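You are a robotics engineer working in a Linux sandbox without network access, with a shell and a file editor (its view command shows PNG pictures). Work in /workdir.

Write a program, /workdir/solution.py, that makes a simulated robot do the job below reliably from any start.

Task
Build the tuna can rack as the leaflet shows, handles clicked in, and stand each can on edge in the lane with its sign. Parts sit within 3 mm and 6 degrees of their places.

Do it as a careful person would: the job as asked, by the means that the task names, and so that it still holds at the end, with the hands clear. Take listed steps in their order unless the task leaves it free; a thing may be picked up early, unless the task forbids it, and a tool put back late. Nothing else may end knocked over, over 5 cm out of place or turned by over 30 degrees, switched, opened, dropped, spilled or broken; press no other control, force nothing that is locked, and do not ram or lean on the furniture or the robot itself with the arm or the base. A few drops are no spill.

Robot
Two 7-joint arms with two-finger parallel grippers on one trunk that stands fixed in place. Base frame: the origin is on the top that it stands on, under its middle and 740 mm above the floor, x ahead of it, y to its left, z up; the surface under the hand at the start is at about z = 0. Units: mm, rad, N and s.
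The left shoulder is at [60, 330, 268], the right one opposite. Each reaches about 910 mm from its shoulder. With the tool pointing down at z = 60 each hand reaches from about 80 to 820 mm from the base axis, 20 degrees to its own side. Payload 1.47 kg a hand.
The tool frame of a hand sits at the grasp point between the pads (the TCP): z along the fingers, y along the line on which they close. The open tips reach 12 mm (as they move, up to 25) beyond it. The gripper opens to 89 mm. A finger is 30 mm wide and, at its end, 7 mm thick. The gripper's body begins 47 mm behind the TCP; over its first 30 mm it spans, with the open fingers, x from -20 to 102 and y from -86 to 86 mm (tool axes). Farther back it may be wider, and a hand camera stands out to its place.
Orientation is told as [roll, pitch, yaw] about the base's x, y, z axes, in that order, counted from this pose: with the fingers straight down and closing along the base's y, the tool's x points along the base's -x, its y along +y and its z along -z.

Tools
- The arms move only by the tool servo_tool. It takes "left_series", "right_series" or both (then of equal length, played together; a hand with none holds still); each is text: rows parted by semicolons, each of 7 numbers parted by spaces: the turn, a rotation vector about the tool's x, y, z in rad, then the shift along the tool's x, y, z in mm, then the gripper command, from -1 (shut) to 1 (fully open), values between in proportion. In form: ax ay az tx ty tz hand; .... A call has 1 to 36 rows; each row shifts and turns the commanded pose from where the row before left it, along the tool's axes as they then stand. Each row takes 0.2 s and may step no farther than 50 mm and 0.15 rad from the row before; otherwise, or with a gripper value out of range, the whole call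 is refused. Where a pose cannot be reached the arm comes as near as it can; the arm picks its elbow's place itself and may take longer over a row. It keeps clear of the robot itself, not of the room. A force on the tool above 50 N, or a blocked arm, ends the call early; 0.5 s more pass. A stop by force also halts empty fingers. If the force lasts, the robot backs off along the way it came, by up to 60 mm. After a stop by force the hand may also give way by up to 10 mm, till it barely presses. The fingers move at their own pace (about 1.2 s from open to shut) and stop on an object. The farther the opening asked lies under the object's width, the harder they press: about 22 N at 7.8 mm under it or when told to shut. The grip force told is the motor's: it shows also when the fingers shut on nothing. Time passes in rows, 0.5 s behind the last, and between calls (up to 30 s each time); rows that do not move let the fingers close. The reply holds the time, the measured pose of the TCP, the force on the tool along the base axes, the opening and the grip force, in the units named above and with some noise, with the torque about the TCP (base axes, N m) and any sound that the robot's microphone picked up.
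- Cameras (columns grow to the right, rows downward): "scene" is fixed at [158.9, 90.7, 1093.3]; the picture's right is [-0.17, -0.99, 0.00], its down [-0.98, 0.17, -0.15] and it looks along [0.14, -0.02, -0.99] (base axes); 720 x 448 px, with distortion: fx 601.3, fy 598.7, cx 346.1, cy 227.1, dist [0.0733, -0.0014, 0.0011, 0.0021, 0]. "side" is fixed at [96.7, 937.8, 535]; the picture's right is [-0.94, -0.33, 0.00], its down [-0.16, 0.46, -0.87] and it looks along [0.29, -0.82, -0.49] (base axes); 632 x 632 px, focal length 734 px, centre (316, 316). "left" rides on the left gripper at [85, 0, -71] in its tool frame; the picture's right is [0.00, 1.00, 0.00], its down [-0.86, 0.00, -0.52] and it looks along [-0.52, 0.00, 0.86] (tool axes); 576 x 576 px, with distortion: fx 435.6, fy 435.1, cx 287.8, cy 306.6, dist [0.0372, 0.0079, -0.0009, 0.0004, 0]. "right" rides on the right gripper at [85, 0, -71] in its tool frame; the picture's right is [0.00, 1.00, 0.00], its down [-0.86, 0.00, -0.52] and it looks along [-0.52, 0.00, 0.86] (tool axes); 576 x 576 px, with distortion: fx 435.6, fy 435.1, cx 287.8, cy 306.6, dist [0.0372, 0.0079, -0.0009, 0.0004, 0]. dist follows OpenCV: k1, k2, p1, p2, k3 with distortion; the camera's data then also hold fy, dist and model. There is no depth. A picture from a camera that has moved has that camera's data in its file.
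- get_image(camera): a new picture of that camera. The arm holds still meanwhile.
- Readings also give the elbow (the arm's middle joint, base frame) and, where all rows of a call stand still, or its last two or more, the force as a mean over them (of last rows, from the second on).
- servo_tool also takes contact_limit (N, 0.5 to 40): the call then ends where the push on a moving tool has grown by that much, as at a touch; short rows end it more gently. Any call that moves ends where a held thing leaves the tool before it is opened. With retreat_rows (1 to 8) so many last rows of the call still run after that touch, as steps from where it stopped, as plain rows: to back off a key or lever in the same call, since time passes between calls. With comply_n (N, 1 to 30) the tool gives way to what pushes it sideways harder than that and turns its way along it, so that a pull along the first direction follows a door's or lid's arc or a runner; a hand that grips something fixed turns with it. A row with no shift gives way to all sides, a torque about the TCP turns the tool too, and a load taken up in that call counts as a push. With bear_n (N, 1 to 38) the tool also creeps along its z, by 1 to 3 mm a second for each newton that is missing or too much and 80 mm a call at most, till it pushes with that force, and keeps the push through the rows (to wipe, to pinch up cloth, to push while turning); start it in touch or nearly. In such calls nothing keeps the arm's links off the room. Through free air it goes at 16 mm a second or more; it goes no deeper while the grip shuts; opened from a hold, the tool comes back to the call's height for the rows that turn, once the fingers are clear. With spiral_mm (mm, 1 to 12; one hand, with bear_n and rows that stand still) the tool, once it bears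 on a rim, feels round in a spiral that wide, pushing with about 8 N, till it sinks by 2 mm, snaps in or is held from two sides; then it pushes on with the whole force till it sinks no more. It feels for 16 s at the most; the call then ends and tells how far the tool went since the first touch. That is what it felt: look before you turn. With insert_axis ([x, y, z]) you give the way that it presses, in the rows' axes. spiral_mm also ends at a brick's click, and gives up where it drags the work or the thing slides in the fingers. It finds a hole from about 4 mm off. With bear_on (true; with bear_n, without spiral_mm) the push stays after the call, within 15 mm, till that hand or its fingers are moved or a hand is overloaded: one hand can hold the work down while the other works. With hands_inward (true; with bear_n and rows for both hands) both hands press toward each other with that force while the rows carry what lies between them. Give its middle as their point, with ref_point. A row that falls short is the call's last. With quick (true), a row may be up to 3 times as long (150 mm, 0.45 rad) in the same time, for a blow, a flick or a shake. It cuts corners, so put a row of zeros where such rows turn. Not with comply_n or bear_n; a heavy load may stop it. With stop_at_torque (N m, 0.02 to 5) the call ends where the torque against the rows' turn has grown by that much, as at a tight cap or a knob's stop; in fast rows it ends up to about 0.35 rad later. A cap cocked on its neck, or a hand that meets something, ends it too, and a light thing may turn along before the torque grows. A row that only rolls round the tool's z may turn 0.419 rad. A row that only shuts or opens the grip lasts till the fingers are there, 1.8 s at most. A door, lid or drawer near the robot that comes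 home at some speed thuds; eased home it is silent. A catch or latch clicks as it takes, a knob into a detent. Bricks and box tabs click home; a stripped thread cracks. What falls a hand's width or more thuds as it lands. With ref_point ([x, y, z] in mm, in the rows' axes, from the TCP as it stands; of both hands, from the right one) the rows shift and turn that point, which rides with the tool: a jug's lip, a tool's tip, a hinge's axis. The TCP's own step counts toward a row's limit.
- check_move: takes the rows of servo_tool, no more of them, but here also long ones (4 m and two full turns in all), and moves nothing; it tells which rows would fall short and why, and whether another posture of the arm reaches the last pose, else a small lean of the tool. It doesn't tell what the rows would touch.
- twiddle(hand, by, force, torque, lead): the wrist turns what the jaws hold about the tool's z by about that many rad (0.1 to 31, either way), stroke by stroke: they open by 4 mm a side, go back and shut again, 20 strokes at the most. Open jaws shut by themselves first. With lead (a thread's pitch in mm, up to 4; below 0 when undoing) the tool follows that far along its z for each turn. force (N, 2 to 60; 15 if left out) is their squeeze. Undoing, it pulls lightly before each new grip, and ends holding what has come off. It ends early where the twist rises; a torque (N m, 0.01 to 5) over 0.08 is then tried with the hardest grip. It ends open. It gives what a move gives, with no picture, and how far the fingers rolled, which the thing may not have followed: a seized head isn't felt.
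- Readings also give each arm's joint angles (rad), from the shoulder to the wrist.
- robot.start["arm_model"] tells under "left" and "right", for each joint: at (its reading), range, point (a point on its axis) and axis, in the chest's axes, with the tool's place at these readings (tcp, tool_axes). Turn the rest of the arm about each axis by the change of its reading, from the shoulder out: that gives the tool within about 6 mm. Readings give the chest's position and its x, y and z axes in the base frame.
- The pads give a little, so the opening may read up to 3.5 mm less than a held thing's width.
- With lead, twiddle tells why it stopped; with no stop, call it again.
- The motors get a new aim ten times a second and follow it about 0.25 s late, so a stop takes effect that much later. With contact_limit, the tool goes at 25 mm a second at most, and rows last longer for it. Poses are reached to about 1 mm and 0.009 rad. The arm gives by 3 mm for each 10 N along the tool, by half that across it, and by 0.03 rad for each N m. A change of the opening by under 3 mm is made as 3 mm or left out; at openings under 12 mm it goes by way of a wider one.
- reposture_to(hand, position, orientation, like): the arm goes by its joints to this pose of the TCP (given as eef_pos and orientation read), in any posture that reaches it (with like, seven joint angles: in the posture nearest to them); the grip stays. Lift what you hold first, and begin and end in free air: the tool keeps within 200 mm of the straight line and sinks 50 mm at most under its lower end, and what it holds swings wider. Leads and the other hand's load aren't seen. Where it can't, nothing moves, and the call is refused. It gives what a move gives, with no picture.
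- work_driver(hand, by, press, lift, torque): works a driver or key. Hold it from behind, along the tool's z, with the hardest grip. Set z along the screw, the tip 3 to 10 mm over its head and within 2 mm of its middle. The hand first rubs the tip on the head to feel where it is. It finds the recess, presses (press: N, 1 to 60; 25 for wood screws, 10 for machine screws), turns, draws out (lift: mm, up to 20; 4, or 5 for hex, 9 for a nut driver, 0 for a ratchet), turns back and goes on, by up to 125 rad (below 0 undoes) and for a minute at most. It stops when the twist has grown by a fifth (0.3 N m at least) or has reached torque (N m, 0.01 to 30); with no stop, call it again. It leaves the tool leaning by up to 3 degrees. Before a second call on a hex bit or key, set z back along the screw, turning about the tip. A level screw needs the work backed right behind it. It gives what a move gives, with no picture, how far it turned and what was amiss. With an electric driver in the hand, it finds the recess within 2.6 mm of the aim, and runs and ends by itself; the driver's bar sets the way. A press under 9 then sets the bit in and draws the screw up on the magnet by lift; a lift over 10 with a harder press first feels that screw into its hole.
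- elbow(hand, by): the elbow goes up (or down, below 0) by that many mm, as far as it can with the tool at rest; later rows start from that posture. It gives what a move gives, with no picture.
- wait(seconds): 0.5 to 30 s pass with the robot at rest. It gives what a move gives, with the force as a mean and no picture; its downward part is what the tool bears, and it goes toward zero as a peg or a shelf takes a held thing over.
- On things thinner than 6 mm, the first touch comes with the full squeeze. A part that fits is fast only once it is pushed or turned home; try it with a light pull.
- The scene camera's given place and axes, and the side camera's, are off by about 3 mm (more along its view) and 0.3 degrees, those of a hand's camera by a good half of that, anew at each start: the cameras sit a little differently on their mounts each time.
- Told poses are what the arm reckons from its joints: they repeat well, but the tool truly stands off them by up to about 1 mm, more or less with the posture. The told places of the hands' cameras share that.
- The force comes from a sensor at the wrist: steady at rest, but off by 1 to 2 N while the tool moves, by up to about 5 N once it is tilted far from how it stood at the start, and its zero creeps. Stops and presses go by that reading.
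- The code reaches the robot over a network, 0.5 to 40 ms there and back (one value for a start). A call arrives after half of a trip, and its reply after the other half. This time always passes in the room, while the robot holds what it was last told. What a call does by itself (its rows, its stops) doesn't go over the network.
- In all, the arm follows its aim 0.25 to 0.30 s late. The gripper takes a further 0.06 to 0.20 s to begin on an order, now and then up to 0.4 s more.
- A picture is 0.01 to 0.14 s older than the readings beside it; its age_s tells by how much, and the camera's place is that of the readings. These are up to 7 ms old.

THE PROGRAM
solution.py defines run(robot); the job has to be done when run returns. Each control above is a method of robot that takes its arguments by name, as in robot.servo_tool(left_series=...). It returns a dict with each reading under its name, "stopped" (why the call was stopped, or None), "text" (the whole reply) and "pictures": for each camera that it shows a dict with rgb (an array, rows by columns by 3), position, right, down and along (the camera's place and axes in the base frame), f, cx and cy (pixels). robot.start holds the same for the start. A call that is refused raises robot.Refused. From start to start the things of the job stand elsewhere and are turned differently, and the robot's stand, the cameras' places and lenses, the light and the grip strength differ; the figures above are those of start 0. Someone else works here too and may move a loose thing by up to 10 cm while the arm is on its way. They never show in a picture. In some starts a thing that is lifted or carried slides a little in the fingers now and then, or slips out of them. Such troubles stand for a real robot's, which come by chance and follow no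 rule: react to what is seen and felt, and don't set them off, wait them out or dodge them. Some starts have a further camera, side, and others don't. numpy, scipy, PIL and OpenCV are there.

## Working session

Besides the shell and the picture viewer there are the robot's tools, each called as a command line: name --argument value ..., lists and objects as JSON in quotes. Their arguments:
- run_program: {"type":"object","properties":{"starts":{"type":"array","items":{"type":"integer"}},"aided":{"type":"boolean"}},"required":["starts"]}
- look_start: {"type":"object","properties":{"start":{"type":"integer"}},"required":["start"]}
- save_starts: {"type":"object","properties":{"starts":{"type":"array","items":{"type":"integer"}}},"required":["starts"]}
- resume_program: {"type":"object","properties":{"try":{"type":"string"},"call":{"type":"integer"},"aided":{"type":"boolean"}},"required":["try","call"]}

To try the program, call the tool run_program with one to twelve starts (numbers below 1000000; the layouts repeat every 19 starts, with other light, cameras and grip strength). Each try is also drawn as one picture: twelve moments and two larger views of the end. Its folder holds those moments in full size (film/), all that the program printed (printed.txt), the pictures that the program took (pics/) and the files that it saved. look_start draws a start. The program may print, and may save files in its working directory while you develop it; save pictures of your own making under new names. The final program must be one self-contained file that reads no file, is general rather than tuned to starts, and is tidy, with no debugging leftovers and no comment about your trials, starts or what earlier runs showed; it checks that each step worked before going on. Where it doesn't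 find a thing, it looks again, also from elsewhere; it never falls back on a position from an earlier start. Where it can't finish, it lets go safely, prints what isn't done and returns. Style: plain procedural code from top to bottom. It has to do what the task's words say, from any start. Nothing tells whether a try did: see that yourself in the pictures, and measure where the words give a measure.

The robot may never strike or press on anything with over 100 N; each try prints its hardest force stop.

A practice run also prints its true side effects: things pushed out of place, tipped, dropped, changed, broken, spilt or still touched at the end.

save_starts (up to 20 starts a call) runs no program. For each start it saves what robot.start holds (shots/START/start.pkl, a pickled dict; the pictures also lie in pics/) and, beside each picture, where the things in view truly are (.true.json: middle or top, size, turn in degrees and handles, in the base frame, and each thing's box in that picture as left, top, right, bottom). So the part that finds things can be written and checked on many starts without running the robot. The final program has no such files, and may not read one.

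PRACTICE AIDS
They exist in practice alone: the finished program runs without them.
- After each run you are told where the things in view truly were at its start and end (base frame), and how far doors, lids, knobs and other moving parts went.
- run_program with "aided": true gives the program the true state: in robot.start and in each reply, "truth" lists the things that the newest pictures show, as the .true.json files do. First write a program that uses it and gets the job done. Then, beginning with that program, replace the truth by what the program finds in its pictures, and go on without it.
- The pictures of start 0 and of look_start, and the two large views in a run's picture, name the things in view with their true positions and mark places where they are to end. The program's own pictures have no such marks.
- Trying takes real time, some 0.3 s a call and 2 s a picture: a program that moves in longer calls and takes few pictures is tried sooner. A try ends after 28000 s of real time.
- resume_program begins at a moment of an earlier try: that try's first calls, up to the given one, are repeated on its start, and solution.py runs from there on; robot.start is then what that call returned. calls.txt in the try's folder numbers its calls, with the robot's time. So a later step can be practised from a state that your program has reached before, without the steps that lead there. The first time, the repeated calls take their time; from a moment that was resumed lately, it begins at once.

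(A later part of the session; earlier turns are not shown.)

```bash
cd /workdir; ls; cat mk.sh; cat src/a_motion.py
```

```text
__pycache__
dev.py
ex1.py
ex2.py
ex3.py
ex4.py
fitlib.py
kin.py
lib0.py
lib1.py
mk.sh
mont.py
pics
runs
shots
solution.py
src
start0
tmp
vis.py
cd /workdir/src; cat [a-e]_*.py z_debug.py $1 > ../solution.py; python3 -m py_compile ../solution.py
"""Builds the tuna can rack from its leaflet and stands the cans in their lanes.

Poses are 4 x 4 matrices in mm. A hand's frame is its tool frame with z turned
up, so its camera rides on its -x side. A part's frame lies in the middle of its
underside, x along it, y through it; the base's lies in the middle of its top.
"""
import cv2
import numpy as np
from numpy.linalg import inv, norm
from scipy import fft
from scipy.optimize import least_squares
from scipy.spatial.transform import Rotation

S = {}
TOOL = np.diag([-1.0, 1.0, -1.0, 1.0])
SIDE = {"left": 1, "right": -1}
OPEN = 89.0
TRAVEL_Z = 170.0


class GiveUp(Exception):
    """A step could not be done."""


# ---------------------------------------------------------------- poses

def pose(x=0.0, y=0.0, z=0.0, roll=0.0, pitch=0.0, yaw=0.0):
    matrix = np.eye(4)
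    matrix[:3, :3] = Rotation.from_euler("xyz", [roll, pitch, yaw]).as_matrix()
    matrix[:3, 3] = x, y, z
    return matrix


def numbers(matrix):
    return np.r_[matrix[:3, 3], Rotation.from_matrix(matrix[:3, :3]).as_euler("xyz")]


def level(matrix, z=None):
    x, y, height, _, _, yaw = numbers(matrix)
    return pose(x, y, height if z is None else z, yaw=yaw)


def carry(matrix, points):
    return np.asarray(points, float) @ matrix[:3, :3].T + matrix[:3, 3]


def between(start, goal, share):
    change = inv(start) @ goal
    change[:3, :3] = (Rotation.from_matrix(change[:3, :3]) ** share).as_matrix()
    change[:3, 3] *= share
    return start @ change


def apart(one, other):
    return norm(one[:2, 3] - other[:2, 3])


HALF_TURN = pose(yaw=np.pi)


# ---------------------------------------------------------------- arms

def read(hand, name):
    return S["reply"][f"{hand}_{name}"]


def where(hand):
    return pose(*read(hand, "eef_pos"), *read(hand, "orientation"))


def move(hand, goal=None, width=None, step=45.0, rest=0, **options):
    """Servo straight to a pose. True if the move was not stopped."""
    start = S["aim"][hand]
    goal = start if goal is None else goal
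    if width is not None:
        S["grip"][hand] = width / (OPEN / 2) - 1
    change = inv(start) @ goal
    turn = Rotation.from_matrix(change[:3, :3]).as_rotvec()
    count = int(np.clip(np.ceil(max(norm(change[:3, 3]) / step, norm(turn) / 0.14)), 1, 36 - rest))
    flip = np.diag(TOOL)[:3]
    rows = [np.r_[flip * turn, flip * Rotation.from_rotvec(-turn * i / count).apply(change[:3, 3])] / count
            for i in range(count)] + [np.zeros(6)] * rest
    text = "; ".join(" ".join(f"{value:.6f}" for value in [*row, S["grip"][hand]]) for row in rows)
    S["reply"] = S["robot"].servo_tool(**{f"{hand}_series": text}, **options)
    S["aim"][hand] = goal
    if S["reply"]["stopped"]:
        way = goal[:3, 3] - start[:3, 3]
        share = (where(hand)[:3, 3] - start[:3, 3]) @ way / max(way @ way, 1.0)
        reached = between(start, goal, share)
        S["aim"][hand] = reached if norm((where(hand) - reached)[:3, 3]) < 1.5 else where(hand)
    return not S["reply"]["stopped"]


def rise(hand, z):
    """Go straight up to a height, unless the hand is there already."""
    if where(hand)[2, 3] < z - 2:
        move(hand, level(S["aim"][hand], z))


def forward(hand, joints):
    """The hand's pose at these joint angles, with the joints' places and axes."""
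    model = S["robot"].start["arm_model"][hand]
    chain = pose(*S["robot"].start["chest position"])
    points, axes = [], []
    for point, axis, angle in zip(np.array(model["point"]), np.array(model["axis"]), joints - model["at"]):
        points.append(carry(chain, point))
        axes.append(chain[:3, :3] @ axis)
        link = np.eye(4)
        link[:3, :3] = Rotation.from_rotvec(axis * angle).as_matrix()
        link[:3, 3] = point - link[:3, :3] @ point
        chain = chain @ link
    tool = pose(*model["tcp"])
    tool[:3, :3] = np.array(model["tool_axes"]).T
    return chain @ tool @ TOOL, np.array(points), np.array(axes)


def solve_joints(hand, goal, joints, fixed):
    """Joint angles for a pose, one joint kept as given, and their room to the limits."""
    joints = np.array(joints, float)
    free = np.arange(7) != fixed
    for _ in range(40):
        got, points, axes = forward(hand, joints)
        error = np.r_[(goal - got)[:3, 3] / 300, Rotation.from_matrix(goal[:3, :3] @ got[:3, :3].T).as_rotvec()]
        if norm(error) < 1e-3:
            break
        jacobian = np.vstack([np.cross(axes, got[:3, 3] - points).T / 300, axes.T])[:, free]
        change = np.linalg.solve(jacobian.T @ jacobian + 1e-4 * np.eye(6), jacobian.T @ error)
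        joints[free] += change * min(1.0, 0.4 / np.abs(change).max())
    joints[6] = (joints[6] + np.pi) % (2 * np.pi) - np.pi
    low, high = np.array(S["robot"].start["arm_model"][hand]["range"]).T
    room = np.minimum(joints - low, high - joints) - [0, 0, 0, 0, 0, 0, 0.15]
    return joints, room.min() if norm(error) < 1e-3 else -1.0


def bearing(hand, place):
    """The direction from the arm's shoulder to a pose."""
    shoulder = S["robot"].start["arm_model"][hand]["point"][0]
    return np.arctan2(place[1, 3] - shoulder[1], place[0, 3] - shoulder[0])


def reposture(hand, goal, joints):
    """Go to a pose by the joints. True if the hand got there."""
    x, y, z, *angles = map(float, numbers(goal))
    try:
        S["reply"] = S["robot"].reposture_to(hand=hand, position=[x, y, z], orientation=angles, like=joints.tolist())
    except S["robot"].Refused:
        return False
    S["aim"][hand] = where(hand) if S["reply"]["stopped"] else goal
    return not S["reply"]["stopped"]


def travel(hand, goals, z):
    """Go to a height over whichever of these poses suits the arm best, and return that pose.

    Close to its shoulder the arm needs its wrist turned over, which is done high up, in two legs.
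    """
    choices = []
    for goal in goals:
        swing = -SIDE[hand] * bearing(hand, goal)
        for seed, fixed in (([swing, -0.3, 0, 2.5, 0, 1, 0], 2),
                            ([swing - 0.9, -0.4, 0.9, 2.7, -2.6, -0.7, 0], 4),
                            ([swing + 0.9, -0.4, -0.9, 2.7, 2.6, -0.7, 0], 4)):
            joints, room = solve_joints(hand, goal, seed, fixed)
            if room > 0.06:
                way = np.abs(joints - read(hand, "joint angles"))
                cost = way.max() + 0.2 * way.sum() + 10 * (fixed == 4) + 20 * max(0.25 - room, 0)
                choices.append((cost, goal, joints, fixed))
    for _, goal, joints, fixed in sorted(choices, key=lambda choice: choice[0]):
        flips = abs(joints[4] - read(hand, "joint angles")[4]) > 1.5
        rise(hand, TRAVEL_Z + 30 * flips)
        over = level(goal, max(z, TRAVEL_Z + 30 * flips))
        joints = solve_joints(hand, over, joints, fixed)[0]
        halfway = (joints + read(hand, "joint angles")) / 2
        if flips and not reposture(hand, forward(hand, halfway)[0], halfway):
            continue
        if reposture(hand, over, joints) and move(hand, level(goal, z), rest=2):
            return goal
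    raise GiveUp(f"the {hand} arm cannot get to {goals[0][:3, 3].round()}")
```

```bash
cd /workdir; cat src/b_shapes.py src/c_vision.py
```

```text
# ---------------------------------------------------------------- shapes
# A shape is a table of edge points. A row holds the point, the edge's direction, the normals of the two
# faces that meet there, a radius (for the outline of something round, whose axis the point lies on)
# and whether the second face looks to the darker side (1), to the lighter (-1) or to either (0).

UP = (0.0, 0.0, 1.0)
NONE = (0.0, 0.0, 0.0)


def edge(start, end, first=NONE, second=NONE, radius=0.0, dark=0):
    start, way = np.array(start, float), np.subtract(end, start)
    length = norm(way)
    count = max(3, int(length / 4)) if length > 4 else 1
    rim = min(0.5, 1.5 / length)
    return [[*(start + share * way), *(way / length), *first, *second, radius, dark]
            for share in np.linspace(rim, 1 - rim, count)]


def opening(corners, dark=1):
    """The rim of an opening in the base's top, corners counter-clockwise."""
    rows = []
    for (x0, y0), (x1, y1) in zip(corners, np.roll(corners, -1, 0)):
        inward = np.array([y0 - y1, x1 - x0, 0]) / np.hypot(x1 - x0, y1 - y0)
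        rows += edge((x0, y0, 0), (x1, y1, 0), UP, inward, dark=dark)
    return rows


def oblong(x, y, length, width):
    return [(x + a * length / 2, y + b * width / 2) for a, b in ((-1, -1), (1, -1), (1, 1), (-1, 1))]


def arc(x, y, radius, first, last, count):
    angles = np.radians(np.linspace(first, last, count))
    return list(zip(x + radius * np.cos(angles), y + radius * np.sin(angles)))


def base_shape():
    rows = opening(oblong(0, 0, 250, 208)[::-1], dark=0)
    for x in PANEL_X:
        rows += opening(oblong(x, MIDDLE_Y, 7, 173))
    for x in LANE_X.values():
        rows += opening(oblong(x, SIGN_Y, 35, 7))
    for x in HANDLE_X:
        for y in (MIDDLE_Y - 35, MIDDLE_Y + 35):
            rows += opening(arc(x, y, 4.6, 0, 337.5, 16))
    return np.array(rows)


def plate_shape(half):
    """A 6 mm plate from the +x half of its outline, going round from the underside to the top."""
    corners = np.array(half + [(-x, z) for x, z in half[::-1]], float)
    ways = np.roll(corners, -1, 0) - corners
    normals = np.c_[ways[:, 1], 0 * ways[:, 0], -ways[:, 0]] / norm(ways, axis=1)[:, None]
    rows = []
    for i, ((x, z), (dx, dz)) in enumerate(zip(corners, ways)):
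        if np.hypot(dx, dz) > 4:
            for y in (-3, 3):
                rows += edge((x, y, z), (x + dx, y, z + dz), normals[i], (0, y / 3, 0))
        if np.cross(normals[i], normals[i - 1])[1] > 0 and z > 0:
            rows += edge((x, -3, z), (x, 3, z), normals[i], normals[i - 1]) * 2
    return np.array(rows)


def handle_shape():
    half = [(35, HANDLE_FOOT)] + arc(35 - HANDLE_BEND, HANDLE_BAR - HANDLE_BEND, HANDLE_BEND, 0, 90, 7)
    line = half + [(-x, z) for x, z in half[::-1]]
    rows = []
    for side in (-1, 1):
        for (x0, z0), (x1, z1) in zip(line, line[1:]):
            rows += edge((x0, 0, z0), (x1, 0, z1), radius=side * HANDLE_TUBE, dark=1)
        for end in (-1, 1):
            x, z = end * (35 - HANDLE_BEND), HANDLE_BAR - HANDLE_BEND
            rows += edge((x, -1, z), (x, 1, z), (end, 0, 1), radius=side * (HANDLE_BEND + HANDLE_TUBE), dark=1) * 4
        ring = arc(35 * side, 0, HANDLE_TUBE, 0, 360, 37)
        for (x0, y0), (x1, y1) in zip(ring, ring[1:]):
            outward = np.array([y1 - y0, x0 - x1, 0]) / np.hypot(x1 - x0, y1 - y0)
            rows += edge((x0, y0, HANDLE_FOOT), (x1, y1, HANDLE_FOOT), outward, outward, dark=-1)
    return np.array(rows)


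def can_shape():
    rows = [row for side in (-1, 1) for row in edge((0, -15, 33), (0, 15, 33), radius=side * 32.5) * 3]
    ring = arc(0, 33, 32.7, 0, 360, 55)
    for (x0, z0), (x1, z1) in zip(ring, ring[1:]):
        outward = np.array([x0 + x1, 0, z0 + z1 - 66]) / 65.4
        for y in (-CAN_LABEL, CAN_LABEL):
            rows += edge((x0, y, z0), (x1, y, z1), outward, outward)
    return np.array(rows)


MIDDLE_Y, SIGN_Y = 12.0, -90.0
PANEL_X = (-82.5, -27.5, 27.5, 82.5)
HANDLE_X = (-111.0, 111.0)
LANE_X = {"blue": -55.0, "yellow": 0.0, "red": 55.0}
HANDLE_FOOT, HANDLE_BAR, HANDLE_BEND, HANDLE_TUBE = 14.0, 51.0, 11.0, 5.9
CAN_LABEL = 16.0
BASE_TOP, TRAY_TOP = 14.0, 10.0

SHAPE = {
    "base": base_shape(),
    "panel": plate_shape([(86, 0)] + arc(83, 37, 3, 0, 90, 4) + [
        (79.5, 40), (78, 38.5), (78, 24), (71, 24), (71, 38.5), (69.5, 40)]),
    "rail": plate_shape([(24, 0), (24, 14), (31, 14), (31, 0), (79, 0), (79, 14), (86, 14), (86, 0),
                         (95, 0), (95, 34)]),
    "sign": plate_shape([(17, 0), (17, 36)]),
    "handle": handle_shape(),
    "can": can_shape(),
}
SIZE = {"base": (250, 208, -14), "panel": (172, 6, 40), "rail": (190, 6, 34), "sign": (34, 6, 36),
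        "handle": (83, 13, HANDLE_BAR + HANDLE_TUBE), "can": (66, 38, 66)}


def block(kind, place):
    """The box round a part, as its middle's pose and its half sizes with a margin."""
    return place @ pose(z=SIZE[kind][2] / 2), np.abs(SIZE[kind]) / 2 + 1.2


def shifted(shape, place):
    moved = shape.copy()
    moved[:, :12] = (shape[:, :12].reshape(-1, 3) @ place[:3, :3].T).reshape(-1, 12)
    moved[:, :3] += place[:3, 3]
    return moved


def model(parts):
    """The edges and boxes of some parts, given as kind and pose, that make one thing."""
    blocks = [block(kind, place) for kind, place in parts]
    tables = []
    for i, (kind, place) in enumerate(parts):
        table = shifted(SHAPE[kind], place)
        for middle, half in blocks[:i] + blocks[i + 1:]:
            table = table[(np.abs(carry(inv(middle), table[:, :3])) > half).any(1)]
        tables.append(table)
    return np.vstack(tables), blocks


def alone(kind):
    return model([(kind, pose())])


# ---------------------------------------------------------------- seeing

def grain_of(image):
    """Across which direction the picture changes at each pixel, as cosine and sine of twice its angle."""
    field = ((cv2.Sobel(image, -1, 1, 0, ksize=1) + 1j * cv2.Sobel(image, -1, 0, 1, ksize=1)) ** 2).sum(2)
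    field /= np.abs(field) + 250
    return np.dstack([field.real, field.imag]).astype(np.float32)


def make_view(hand, picture, at, width):
    """A picture with its camera's pose and the boxes round the fingers that show in it."""
    camera = pose(*picture["position"])
    axes = np.array([picture["right"], picture["down"], picture["along"]], float).T
    camera[:3, :3] = Rotation.from_matrix(axes).as_matrix()
    tip = np.interp(width, [0, 46, 70, 89], [25.5, 24, 19.5, 13])
    fingers = []
    for side in (-1, 1):
        fingers.append((at @ pose(0, side * (width / 2 + 8), 35 - tip), np.array([16.5, 9, 36.5])))
        fingers.append((at @ pose(0, side * (width / 2 + 46), 66 - tip), np.array([22, 44, 37])))
    image = cv2.GaussianBlur(picture["rgb"].astype(np.float32), (0, 0), 0.7)
    return dict(picture, image=image, grain=cv2.GaussianBlur(grain_of(image), (0, 0), 0.6), hand=at,
                told=camera, camera=camera @ S["mount"][hand], blocks=fingers)


def look(hand):
    picture = S["robot"].get_image(camera=hand)["pictures"][hand]
    return make_view(hand, picture, where(hand), read(hand, "gripper_width"))


def past(view, kind, place):
    """The view without what a part hides."""
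    return dict(view, blocks=[*view["blocks"], block(kind, place)])


def project(view, points):
    local = carry(inv(view["camera"]), points)
    x, y = np.moveaxis(local[..., :2] / np.maximum(local[..., 2:], 1), -1, 0)
    k1, k2, p1, p2, k3 = view.get("dist", np.zeros(5))
    r2 = np.minimum(x * x + y * y, 3)
    swell = 1 + r2 * (k1 + r2 * (k2 + r2 * k3))
    return np.stack([view["cx"] + view["f"] * (x * swell + 2 * p1 * x * y + p2 * (r2 + 2 * x * x)),
                     view["cy"] + view.get("fy", view["f"]) * (y * swell + 2 * p2 * x * y + p1 * (r2 + 2 * y * y))], -1)


def sample(image, pixels):
    flat = pixels.astype(np.float32).reshape(len(pixels), -1, 2)
    values = cv2.remap(image, flat[..., 0], flat[..., 1], cv2.INTER_LINEAR, borderMode=cv2.BORDER_REPLICATE)
    return values.reshape(pixels.shape[:-1] + image.shape[2:])


def unit(vectors):
    return vectors / (norm(vectors, axis=-1, keepdims=True) + 1e-9)


def dot(one, other):
    return (one * other).sum(-1)


def in_sight(view, points, blocks=()):
    """Which points lie in the picture with no finger or box in front of them."""
    pixels = project(view, points)
    seen = ((pixels > 4) & (pixels < np.array(view["image"].shape[1::-1]) - 5)).all(-1)
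    for i, (middle, half) in enumerate([*view["blocks"], *blocks]):
        start = carry(inv(middle), points)
        ray = carry(inv(middle), view["camera"][:3, 3]) - start + 1e-9
        low, high = (-half - start) / ray, (half - start) / ray
        enters, leaves = np.minimum(low, high).max(-1), np.maximum(low, high).min(-1)
        seen &= (enters > leaves) | ((leaves if i < len(view["blocks"]) else enters) < 0)
    return seen


def visible_edges(view, thing, place):
    """The edge points of a thing that show: place, direction and darker side in its own frame."""
    table, blocks = thing
    points, ways, radius = table[:, :3], table[:, 3:6], table[:, 12:13]
    eye = carry(inv(place), view["camera"][:3, 3])
    ray = eye - points
    ray -= ways * dot(ray, ways)[:, None]
    lean = np.clip(radius / norm(ray, axis=1, keepdims=True), -1, 1)
    offset = radius * (np.sqrt(1 - lean ** 2) * np.cross(ways, unit(ray)) + lean * unit(ray))
    points = points + offset
    faces = dot(table[:, 6:12].reshape(-1, 2, 3), unit(ray)[:, None])
    smooth = np.abs(dot(table[:, 6:9], table[:, 9:12]) - 0.87) < 0.1
    shows = np.where(smooth, faces.prod(1) < 0, faces.max(1) > 0.15)
    outline = (np.abs(dot(unit(eye - points), ways)) < 0.9) & (dot(unit(offset), table[:, 6:9]) > -0.01)
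    shows = np.where(radius[:, 0] == 0, shows, outline)
    shows &= in_sight(view, carry(place, points), [(place @ middle, half) for middle, half in blocks])
    darker = (table[:, 9:12] - unit(offset)) * table[:, 13:]
    return points[shows], ways[shows], darker[shows]


def find_edges(view, thing, place, reach):
    """Look across each edge for the picture's own edge, so many pixels to either side."""
    points, ways, darker = visible_edges(view, thing, place)
    if len(points) == 0:
        return points, np.zeros((0, 2)), np.zeros((0, 2)), np.zeros(0)
    pixels = project(view, carry(place, points))
    along = unit(project(view, carry(place, points + 0.1 * ways)) - pixels)
    across = along[:, ::-1] * [-1, 1]
    sign = np.sign(dot(project(view, carry(place, points + 0.1 * darker)) - pixels, across))
    marks = steps(reach + 1, 0.5)
    line = pixels[:, None] + marks[:, None] * across[:, None]
    profile = sum(sample(view["image"], line + shift * along[:, None]) for shift in (-1, 0, 1)) / 3
    slope = profile[:, 2:] - profile[:, :-2]
    slope = np.where(sign[:, None] == 0, norm(slope, axis=2) / 1.5, -sign[:, None] * slope[..., :2].mean(2))
    before, peak, after = slope[:, :-2], slope[:, 1:-1], slope[:, 2:]
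    merit = np.sqrt(np.maximum(peak, 0)) * (peak >= before) * (peak >= after) * np.exp(-(marks[2:-2] / reach) ** 2)
    best = np.arange(len(points)), merit.argmax(1)
    offset = marks[2:-2][best[1]] + 0.25 * ((before - after) / np.minimum(before - 2 * peak + after, -1e-3))[best]
    strength = np.where(merit[best] > 0, peak[best], 0)
    return points, pixels + offset.clip(-reach, reach)[:, None] * across, across, strength ** 2 / (strength ** 2 + 16)


def comb(views, thing, guess, **ranges):
    """Of a grid of small changes to a guess, the pose whose edges match the pictures best, and how well."""
    axes = [ranges.get(name, [0.0]) for name in ("x", "y", "z", "roll", "pitch", "yaw")]
    changes = np.stack(np.meshgrid(*axes), -1).reshape(-1, 6)
    turns = Rotation.from_euler("xyz", changes[:, 3:]).as_matrix().transpose(0, 2, 1)
    total, count = np.zeros(len(changes)), 10
    for view in views:
        points, ways, _ = visible_edges(view, thing, guess)
        if len(points):
            along = unit(project(view, carry(guess, points + 0.1 * ways)) - project(view, carry(guess, points)))
            wanted = np.c_[along[:, 1] ** 2 - along[:, 0] ** 2, -2 * along[:, 0] * along[:, 1]]
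            pixels = project(view, carry(guess, points @ turns + changes[:, None, :3]))
            total += dot(sample(view["grain"], pixels), wanted).sum(1)
            count += len(points)
    return guess @ pose(*changes[total.argmax()]), total.max() / count


def steps(reach, step):
    return np.arange(-reach, reach + step / 2, step)


def fit(views, thing, guess, freedom, reaches=(10, 6, 4, 2.5, 2.5)):
    """The pose near a guess at which a thing's edges meet the pictures', and the share that do.

    freedom is how far the guess may be off along and about the thing's own axes.
    """
    change, prior, share = np.zeros(6), 1 / np.square(freedom), 0.0
    nudges = np.diag([0.01, 0.01, 0.01, 1e-4, 1e-4, 1e-4])
    for reach in reaches:
        found = [find_edges(view, thing, guess @ pose(*change), reach) for view in views]
        trust = np.concatenate([edges[3] for edges in found])
        if len(trust) < 12:
            return guess, 0.0

        def misses(change):
            place = guess @ pose(*change)
            return np.concatenate([dot(project(view, carry(place, points)) - pixels, across)
                                   for view, (points, pixels, across, _) in zip(views, found)])

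        miss = misses(change)
        jacobian = np.array([(misses(change + nudge) - miss) / nudge.max() for nudge in nudges])
        for _ in range(5):
            weighted = jacobian * trust / (1 + (4 * miss / reach) ** 2)
            update = -np.linalg.solve(weighted @ jacobian.T + np.diag(prior), weighted @ miss + prior * change)
            change, miss = change + update, miss + update @ jacobian
        share = np.mean(trust * np.exp(-(miss / 0.9) ** 2))
    return guess @ pose(*change), share


def mount_error(views, sightings):
    """How a hand's camera sits on its mount, from the base as seen with the hand turned about one axis.

    Also gives the base's pose and by how much the views still disagree.
    """
    def misses(values):
        mount, base = pose(*values[:6]), sightings[0] @ pose(*values[6:])
        views_apart = [numbers(inv(base) @ view["told"] @ mount @ inv(view["camera"]) @ seen)
                       / [0.3, 0.3, 0.3, 0.002, 0.002, 0.002] for view, seen in zip(views, sightings)]
        on_table = (numbers(base)[2:5] - [BASE_TOP, 0, 0]) / [0.5, 0.003, 0.003]
        return np.r_[values[:6] / [2, 2, 3, 0.004, 0.004, 0.004], on_table, np.ravel(views_apart)]

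    solved = least_squares(misses, np.zeros(12))
    return pose(*solved.x[:6]), sightings[0] @ pose(*solved.x[6:]), np.abs(solved.fun[9:]).max()
```

```bash
cd /workdir; cat src/d_search.py src/e_job.py src/z_debug.py
```

```text
# ---------------------------------------------------------------- searching

CELL, SPAN = 2.0, 300.0
STANDS_AT = {"panel": 10.0, "rail": 10.0, "sign": 10.0, "can": 10.0, "handle": 11.5}


def tint(rgb, colour):
    """How much of a colour there is in these pixels, from about 0 to 1."""
    red, green, blue = np.moveaxis(rgb + 8.0, -1, 0)
    if colour == "blue":
        amount = (blue - red) / (blue + red) * 3
    elif colour == "red":
        amount = (red - green) / (red + green) * 4 - 0.6
    elif colour == "yellow":
        amount = (green - blue) / (green + blue) * 3 - 0.4 - np.maximum(red / green - 1.35, 0) * 3
    else:
        amount = 1.2 - red / np.median(red) * 1.2 - np.abs(red - blue) / (red + blue)
    return amount.clip(0, 1)


def from_above(view, image, centre, z):
    """A picture as it lies on a level plane, and where the plane shows in it."""
    steps = np.arange(-SPAN, SPAN + 1, CELL)
    points = np.stack(np.broadcast_arrays(centre[0] + steps[None], centre[1] + steps[:, None], z), -1)
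    return sample(image, project(view, points)), in_sight(view, points).astype(np.float32)


def edge_layers(views, thing, centre, z):
    """For each height at which a thing has upper edges: the pictures' edge directions there, and its own."""
    table = thing[0]
    table = table[((table[:, 8] > 0.9) | (table[:, 11] > 0.9)) & (table[:, 12] == 0)]
    heights = table[:, 2].round()
    layers = []
    for height in np.unique(heights):
        rows = table[heights == height]
        if len(rows) > len(table) / 8:
            flats = [from_above(view, view["image"], centre, z + height) for view in views]
            field = sum(grain_of(flat) @ [1, 1j] * cv2.erode(seen, np.ones((3, 3))) for flat, seen in flats)
            layers.append((field, rows[:, 0] + 1j * rows[:, 1], -(rows[:, 3] + 1j * rows[:, 4]) ** 2, 2))
    return layers


def colour_layers(views, kind, colour, centre, z):
    """Where all pictures have a colour in a level cut through a part, and the part's patch with a margin."""
    length, width, height = {"can": (56, 36, 45), "sign": (34, 6, 34), "handle": (74, 10, HANDLE_BAR)}[kind]
    flats = [from_above(view, tint(view["image"], colour), centre, z + height) for view in views]
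    field = np.min([flat * seen for flat, seen in flats], 0)
    field = cv2.morphologyEx(field, cv2.MORPH_CLOSE, np.ones((9, 9) if kind == "can" else (2, 2)))
    x, y = np.mgrid[-length / 2 - 12:length / 2 + 13:CELL, -width / 2 - 12:width / 2 + 13:CELL]
    inside = (np.abs(x) <= length / 2) & (np.abs(y) <= width / 2)
    weights = np.where(inside, 1 / inside.sum(), -(0.5 if kind == "can" else 2.0) / (~inside).sum())
    return [(field + 0j, (x + 1j * y).ravel(), weights.ravel(), 0)]


def sweep(layers, centre, z, yaws, count):
    """The poses at which the layers' patterns match their fields best."""
    size = layers[0][0].shape[0]
    padded = fft.next_fast_len(size + 90)
    spectra = [fft.fft2(field.astype(np.complex64), (padded, padded)) for field, *_ in layers]
    best, best_yaw = np.full((size, size), -np.inf, np.float32), np.zeros((size, size))
    for yaw in yaws:
        total = 0
        for spectrum, (_, points, weights, order) in zip(spectra, layers):
            cells = points * np.exp(1j * yaw) / CELL
            kernel = np.zeros((padded, padded), np.complex64)
            np.add.at(kernel, (cells.imag.round().astype(int), cells.real.round().astype(int)),
                      weights * np.exp(1j * order * yaw))
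            total = total + spectrum * fft.fft2(kernel).conj()
        score = fft.ifft2(total).real[:size, :size]
        best_yaw[score > best] = yaw
        best = np.maximum(best, score)
    rows, columns = np.nonzero((best == cv2.dilate(best, np.ones((7, 7)))) & (best > 0.3 * best.max()))
    return [pose(centre[0] - SPAN + CELL * columns[i], centre[1] - SPAN + CELL * rows[i], z,
                 yaw=best_yaw[rows[i], columns[i]]) for i in np.argsort(-best[rows, columns])[:count]]


def sight(views, kind, guess, reach):
    """A standing part's pose from each view, searched for so far about a guess, with the share of edges met."""
    thing = alone(kind)
    if kind == "can":
        turns = np.radians(range(0, 180, 10) if reach > 10 else (-5, 0, 5))
        place = max((comb(views, thing, guess @ pose(yaw=yaw), x=steps(reach, reach / 10), y=steps(reach, reach / 10))
                     for yaw in turns), key=lambda result: result[1])[0]
    else:
        place = comb(views, thing, guess, x=steps(reach, reach / 14), y=steps(3, reach / 20),
                     yaw=steps(6, 1.5) / max(SIZE[kind][0], 60))[0]
    return [fit([view], thing, place, [3, 3, 0.5, 0.002, 0.002, 0.05], (4, 2.5, 2.5)) for view in views]


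def find_parts(views, kind, colour, centre):
    """The parts of a kind that stand about a spot and show in both views, surest first."""
    z = STANDS_AT[kind]
    if colour:
        guesses = sweep(colour_layers(views, kind, colour, centre, z), centre, z, np.radians(range(0, 180, 10)), 8)
    else:
        guesses = sweep(edge_layers(views, alone(kind), centre, z), centre, z, np.radians(range(0, 180, 2)), 24)
    sightings = []
    for guess in guesses:
        (one, share), (other, other_share) = sight(views, kind, guess, 20)
        if min(share, other_share) > 0.42 and apart(one, other) < 4:
            sightings.append((share + other_share, level(between(one, other, 0.5), z)))
    found = []
    for _, place in sorted(sightings, key=lambda sighting: -sighting[0]):
        if all((np.abs((inv(place) @ other)[:2, 3]) > [SIZE[kind][0], 25]).any() for other in found):
            found.append(place)
    return found


# ---------------------------------------------------------------- the rack

SIDE_SPOT = {"left": (330.0, 410.0), "right": (330.0, -200.0)}
MIDDLE_SPOT = (320.0, 100.0)


def rack():
    return model([("base", pose())] + S["placed"])


def sight_base(view, guess, reach=4.0):
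    thing = rack()
    place = comb([view], thing, guess, x=steps(reach, reach / 4), y=steps(reach, reach / 4),
                 yaw=steps(reach, reach / 3) / 200)[0]
    return fit([view], thing, place, [3, 3, 3, 0.005, 0.005, 0.03], (6, 4, 2.5, 2.5))


def find_base(hand, held=None):
    """Look for the base from above: where it was last, then from other sides and over other spots."""
    x, y = MIDDLE_SPOT if S["base"] is None else S["base"][:2, 3]
    for dx, dy, turn in ((0, 0, 90), (0, 0, 270), (0, 0, 180), (0, 150, 90), (0, -150, 270), (60, 0, 180)):
        spot = pose(x + dx, y + dy, 300)
        travel(hand, [spot @ pose(yaw=bearing(hand, spot) + np.radians(turn)) @ pose(-60)], 300)
        view = look(hand)
        if held:
            view = past(view, held[0], view["hand"] @ held[1])
        guesses = sweep(edge_layers([view], rack(), spot[:2, 3], BASE_TOP), spot[:2, 3], BASE_TOP,
                        np.radians(range(0, 360, 2)), 8)
        place, share = max((sight_base(view, guess) for guess in guesses), key=lambda seen: seen[1], default=(0, 0))
        if share > 0.6:
            S["base"] = level(place, BASE_TOP)
            return
    raise GiveUp("the base is not to be seen")


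def calibrate(hand):
    """Learn how the hand's camera sits, by looking at the base with the hand turned three ways."""
    for attempt in range(4):
        if attempt or S["base"] is None:
            find_base(hand)
        base, views, seen = S["base"], [], []
        for turn in np.radians((60, 180, 300)):
            at = pose(*base[:2, 3], TRAVEL_Z, yaw=bearing(hand, base) + turn)
            if views:
                move(hand, at, rest=2)
            else:
                travel(hand, [at], TRAVEL_Z)
            views.append(look(hand))
            seen.append(sight_base(views[-1], base, 8.0))
        mount, base, misfit = mount_error(views, [place for place, _ in seen])
        if misfit < 3 and min(share for _, share in seen) > 0.55:
            S["mount"][hand], S["base"] = mount, base
            S["calibrated"].add(hand)
            return
    raise GiveUp(f"the {hand} camera's views of the base do not agree")


def park(hand):
    spot = pose(330, 380 * SIDE[hand], 250)
    travel(hand, [spot @ pose(yaw=np.pi / 2), spot @ pose(yaw=-np.pi / 2)], 250)


def take_turn(hand):
    """Clear the other hand away and make this one ready."""
    if S["working"] != hand:
        park("right" if hand == "left" else "left")
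        S["working"] = hand
    if hand not in S["calibrated"]:
        calibrate(hand)


# ---------------------------------------------------------------- picking

GRIP_AT = {"panel": pose(-5, 0, 44), "rail": pose(-7, 0, 38), "sign": pose(0, 0, 41),
           "handle": pose(0, 0, 61), "can": pose(0, 0, 68)}
THICK = {"panel": 6.0, "rail": 6.0, "sign": 6.0, "handle": 12.0, "can": 38.0}
HOME_SIDE = {"panel": "left", "rail": "left", "handle": "left", "sign": "right", "can": "right"}


def survey(hand, spot):
    """Two pictures of a stretch of the table, from opposite sides."""
    take_turn(hand)
    move(hand, width=OPEN)
    views = []
    middle = pose(*spot, 340)
    for turn in (np.pi / 2, -np.pi / 2):
        travel(hand, [middle @ pose(yaw=bearing(hand, middle) + turn) @ pose(-100)], 340)
        views.append(look(hand))
    return views


def loose_parts(kind, colour):
    """Yield hand and pose for the parts of a kind that are not built in yet, looking ever farther for them."""
    home = HOME_SIDE[kind]
    away = "right" if home == "left" else "left"
    x, y = SIDE_SPOT[home]
    stops = [(home, (x, y)), (home, (x, y)), (home, (x + 50, y + 60)), (home, (x, y - 80)),
             (home, MIDDLE_SPOT), (away, SIDE_SPOT[away])]
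    for i, (hand, spot) in enumerate(stops):
        if i or hand not in S["surveys"]:
            S["surveys"][hand] = survey(hand, spot), spot, {}
        views, spot, stock = S["surveys"][hand]
        if (kind, colour) not in stock:
            stock[kind, colour] = [place for place in find_parts(views, kind, colour, spot)
                                   if (np.abs((inv(S["base"]) @ place)[:2, 3]) > [125, 104]).any()]
        while stock[kind, colour]:
            yield hand, stock[kind, colour].pop(0)


def holding(hand, kind):
    return -4 < read(hand, "gripper_width") - THICK[kind] < 2 and read(hand, "finger_force") > 8


def pick(kind, colour):
    """Find a part, take it and lift it. Gives the hand, and the part's pose in it."""
    for hand, guess in loose_parts(kind, colour):
        take_turn(hand)
        back = pose(-max(SIZE[kind][0] / 2 - 70, 0))
        options = [guess @ turn @ back @ GRIP_AT[kind] for turn in (pose(), HALF_TURN)]
        guess = travel(hand, options, guess[2, 3] + SIZE[kind][2] + 55) @ inv(back @ GRIP_AT[kind])
        (place, share), = sight([look(hand)], kind, guess, 6)
        if share < 0.45:
            continue
        place = level(place, guess[2, 3])
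        grip = place @ GRIP_AT[kind]
        move(hand, level(grip, place[2, 3] + SIZE[kind][2] + 35), width=THICK[kind] + 18)
        move(hand, width=THICK[kind] + 18)
        if move(hand, grip, contact_limit=6):
            move(hand, width=0)
            held = inv(where(hand)) @ place
            held = pose(held[0, 3], 0, held[2, 3])
            if holding(hand, kind):
                move(hand, grip @ pose(z=20), step=10)
                if holding(hand, kind):
                    return hand, held
            move(hand, width=THICK[kind] + 18)
    raise GiveUp(f"found no {colour or ''} {kind} to take")


# ---------------------------------------------------------------- placing

SLOT_DEPTH = 8.0
SIDEWAYS = (0, 0.5, -0.5, 0, 1.0, -1.0, 1.6, -1.6)
ROUND = ((0, 0), (1, 0), (-1, 0), (0, 1), (0, -1), (2, 0), (-2, 0), (1, 1), (-1, -1), (1, -1), (-1, 1), (0, 2), (0, -2))


def height_over(hand, held, target):
    return (inv(target) @ where(hand) @ held)[2, 3]


def slot_in(hand, kind, held, target):
    """Dip a plate's near corner into its slot, slide it to the slot's end, level it and press it home."""
    half, tilt = SIZE[kind][0] / 2, 0.036 if kind == "panel" else 0.14

    def corner(x, y, z, pitch):
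        return target @ pose(x - half, y, z, pitch=-pitch) @ pose(half) @ inv(held)

    for y in SIDEWAYS:
        if not move(hand, corner(2, y, SLOT_DEPTH + 4, tilt), contact_limit=15):
            return False
        if move(hand, corner(2, y, SLOT_DEPTH - 4, tilt), step=2, contact_limit=4):
            move(hand, corner(-1.2, y, SLOT_DEPTH - 4, tilt), step=1.5)
            if move(hand, corner(-1, y, 2.5, 0), step=0.5, contact_limit=10):
                move(hand, corner(0, y, -3, 0), step=1.5, contact_limit=8)
                if abs(height_over(hand, held, target)) < 2:
                    return True
        move(hand, S["aim"][hand] @ pose(z=4))
    return False


def lap_on(hand, kind, held, target):
    """Lower a rail into the panels' notches."""
    for x, y in ROUND:
        move(hand, target @ pose(x, y, 35) @ inv(held), contact_limit=15)
        move(hand, target @ pose(x, y, -3) @ inv(held), step=3, contact_limit=10)
        if abs(height_over(hand, held, target)) < 2:
            return True
    return False


def click_in(hand, kind, held, target):
    """Feel a handle's pins into their holes and push until it clicks."""
    for x, y in ROUND:
        move(hand, target @ pose(0.8 * x, 0.8 * y, 13) @ inv(held), contact_limit=15)
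        move(hand, target @ pose(0.8 * x, 0.8 * y, -3) @ inv(held), step=2, contact_limit=5)
        if height_over(hand, held, target) < 7:
            for force in (10, 15, 20, 25, 30, 35):
                move(hand, S["aim"][hand] @ pose(z=-20), step=2, contact_limit=force)
            move(hand, S["aim"][hand] @ pose(z=5), step=1, contact_limit=6)
            return True
    return False


def set_down(hand, kind, held, target):
    """Lower a can into its lane."""
    move(hand, target @ pose(z=70) @ inv(held))
    move(hand, target @ pose(z=-3) @ inv(held), step=4, contact_limit=4)
    return abs(height_over(hand, held, target)) < 2.5


PUT = {"panel": slot_in, "sign": slot_in, "rail": lap_on, "handle": click_in, "can": set_down}
IN_HAND = {"handle": [2, 0.3, 1, 0.03, 0.01, 0.005]}


def sight_held(view, kind, held):
    place, share = fit([view], alone(kind), view["hand"] @ held, IN_HAND.get(kind, [1, 0.5, 0.5, 0.002, 0.003, 0.004]))
    return inv(view["hand"]) @ place, share


def put(hand, kind, held, spot):
    """Carry a part to its spot on the base and put it in."""
    for _ in range(4):
        top = BASE_TOP + max([0] + [place[2, 3] + SIZE[other][2] for other, place in S["placed"]])
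        hover = max(top + 12, 60) - held[2, 3]
        options = [S["base"] @ spot @ turn @ inv(held) for turn in (pose(), HALF_TURN)]
        turned = spot if travel(hand, options, hover) is options[0] else spot @ HALF_TURN
        if not holding(hand, kind):
            raise GiveUp(f"lost the {kind}")
        view = look(hand)
        held, _ = sight_held(view, kind, held)
        base, share = sight_base(past(view, kind, view["hand"] @ held), S["base"])
        if share < 0.55:
            find_base(hand, (kind, held))
            continue
        S["base"] = base
        target = level(base @ turned)
        move(hand, level(target @ inv(held), hover))
        if PUT[kind](hand, kind, held, target):
            move(hand, width=read(hand, "gripper_width") + (5 if kind == "can" else 8))
            move(hand, S["aim"][hand] @ pose(z=30), step=10)
            return
    raise GiveUp(f"the {kind} does not go in")


def leaflet_steps():
    """Kind, colour and pose on the base of each part, in the leaflet's order."""
    quarter = np.pi / 2
    return ([("panel", None, pose(x, MIDDLE_Y, -SLOT_DEPTH, yaw=quarter)) for x in PANEL_X]
            + [("rail", None, pose(0, MIDDLE_Y + y, 2)) for y in (-74.5, 74.5)]
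            + [("handle", "dark", pose(x, MIDDLE_Y, -9, yaw=quarter)) for x in HANDLE_X]
            + [("sign", colour, pose(x, SIGN_Y, -SLOT_DEPTH)) for colour, x in LANE_X.items()]
            + [("can", colour, pose(x * 1.02, MIDDLE_Y + y, yaw=quarter))
               for colour, x in LANE_X.items() for y in (34.5, -34.5)])


def run(robot):
    S.clear()
    S.update(robot=robot, reply=robot.start, base=None, placed=[], surveys={}, calibrated=set(), working=None,
             mount={hand: pose() for hand in SIDE}, grip={hand: 1.0 for hand in SIDE})
    S["aim"] = {hand: where(hand) for hand in SIDE}
    try:
        for kind, colour, spot in leaflet_steps():
            hand, held = pick(kind, colour)
            put(hand, kind, held, spot)
            S["placed"].append((kind, spot))
        park(hand)
        print("The rack is built and filled.")
    except GiveUp as trouble:
        print(f"Not finished: {trouble}.")


# ---------------------------------------------------------------- development only
import pickle, time
np.set_printoptions(suppress=True, linewidth=220, precision=3)
_log = open('log.txt', 'w'); D = {'n': 0, 'truth': {}, 'tag': ''}
def log(*a): print(*a, file=_log, flush=True)
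def f6(m): v = numbers(m); return '[%.1f %.1f %.1f | %.0f %.0f %.0f]' % (*v[:3], *(v[3:] * 1000))
def _extra(r): return {a: b for a, b in r.items() if a not in ('stopped','text','time_s','chest position','chest axes','truth','pictures') and not a.startswith(('left','right'))} or ''
def _wrap(name, after, before=None):
    f = globals()[name]
    def g(*a, **k):
        if before: before(*a, **k)
        r = f(*a, **k); after(r, *a, **k); return r
    globals()[name] = g
def _stop(r):
    s = r['stopped']
    return '' if not s else 'TOUCH' if 'as much as was asked' in s else 'STOP ' + s
def _mv(ok, hand, goal=None, width=None, **k):
    r = S['reply']
    rel = ' rel ' + f6(inv(D['target']) @ where(hand) @ D['held']) if D.get('target') is not None else ''
    log(f"   t{r['time_s']:.1f} {hand[0]}", rel or f6(where(hand)), 'off', f6(inv(S['aim'][hand]) @ where(hand)), 'F', *read(hand,'wrist_force'), 'T', *read(hand,'ft_torque'), 'w', read(hand,'gripper_width'), read(hand,'finger_force'), {a:b for a,b in k.items() if a not in('rest','step')} or '', _stop(r), _extra(r))
_wrap('move', _mv)
_wrap('reposture', lambda ok, hand, goal, j: log(f"   t{S['reply']['time_s']:.1f} {hand[0]} rp", f6(goal), read(hand, 'joint angles'), '' if ok else 'FAILED ' + str(S['reply']['stopped']), 'w', read(hand,'gripper_width'), _extra(S['reply'])))
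def look(hand):
    r = S['robot'].get_image(camera=hand); p = r['pictures'][hand]
    v = make_view(hand, p, where(hand), read(hand, 'gripper_width'))
    D['n'] += 1; name = 'v%03d' % D['n']
    cv2.imwrite(name + '.png', p['rgb'][..., ::-1], [cv2.IMWRITE_PNG_COMPRESSION, 1])
    meta = {k: x for k, x in v.items() if k not in ('rgb', 'image', 'grain')}
    meta.update(width=read(hand, 'gripper_width'), truth=r.get('truth'), base=S['base'], placed=list(S['placed']), tag=D['tag'], side=hand, held=D.get('held'))
    pickle.dump(meta, open(name + '.pkl', 'wb')); log('  look', name, hand, D['tag'])
    D['now'] = r.get('truth') or []
    return v
def _near(kind, P):
    c = carry(P, [0, 0, SIZE[kind][2] / 2]); key = {'can': 'tuna can', 'base': 'rack base'}.get(kind, kind)
    ts = [t for t in D.get('now', []) if key in t['name']]
    if not ts: return ''
    t = min(ts, key=lambda t: norm(c - t['centre']))
    e = P[:3, :3].T @ (t['centre'] - c)
    return 'truth-est %.1f %.1f %.1f yaw %.1f tilt %s' % (*e, (t['yaw'] - np.degrees(numbers(P)[5]) + 90) % 180 - 90, t['tilt'])
_wrap('sight_base', lambda r, v, g, reach=4: log('  base', f6(r[0]), 'moved', f6(inv(g) @ r[0]), 'share %.2f' % r[1], _near('base', r[0])))
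_wrap('sight', lambda r, vs, kind, g, reach: len(vs) == 1 and log('  sight', kind, f6(r[0][0]), 'moved', f6(inv(g) @ r[0][0]), 'share %.2f' % r[0][1], _near(kind, r[0][0])))
_wrap('sight_held', lambda r, v, kind, held: log('  held', kind, f6(r[0]), 'moved', f6(inv(held) @ r[0]), 'share %.2f' % r[1], _near(kind, v['hand'] @ r[0])))
_wrap('find_parts', lambda r, vs, kind, colour, c: log('  found', kind, colour, *[f6(p) for p in r]))
_wrap('mount_error', lambda r, *a: log('  mount', f6(r[0]), 'base', f6(r[1]), 'misfit %.2f' % r[2]))
_wrap('pick', lambda r, kind, colour: D.update(tag=f'put {kind}', held=r[1]), lambda kind, colour: (log('PICK', len(S['placed']), kind, colour), D.update(tag=f'pick {kind}', held=None)))
for _k, _f in list(PUT.items()):
    def _g(hand, kind, held, target, _f=_f):
        D.update(target=target, held=held); log('  INSERT', kind); r = _f(hand, kind, held, target); D['target'] = None; log('  ->', r); return r
    PUT[_k] = _g
```

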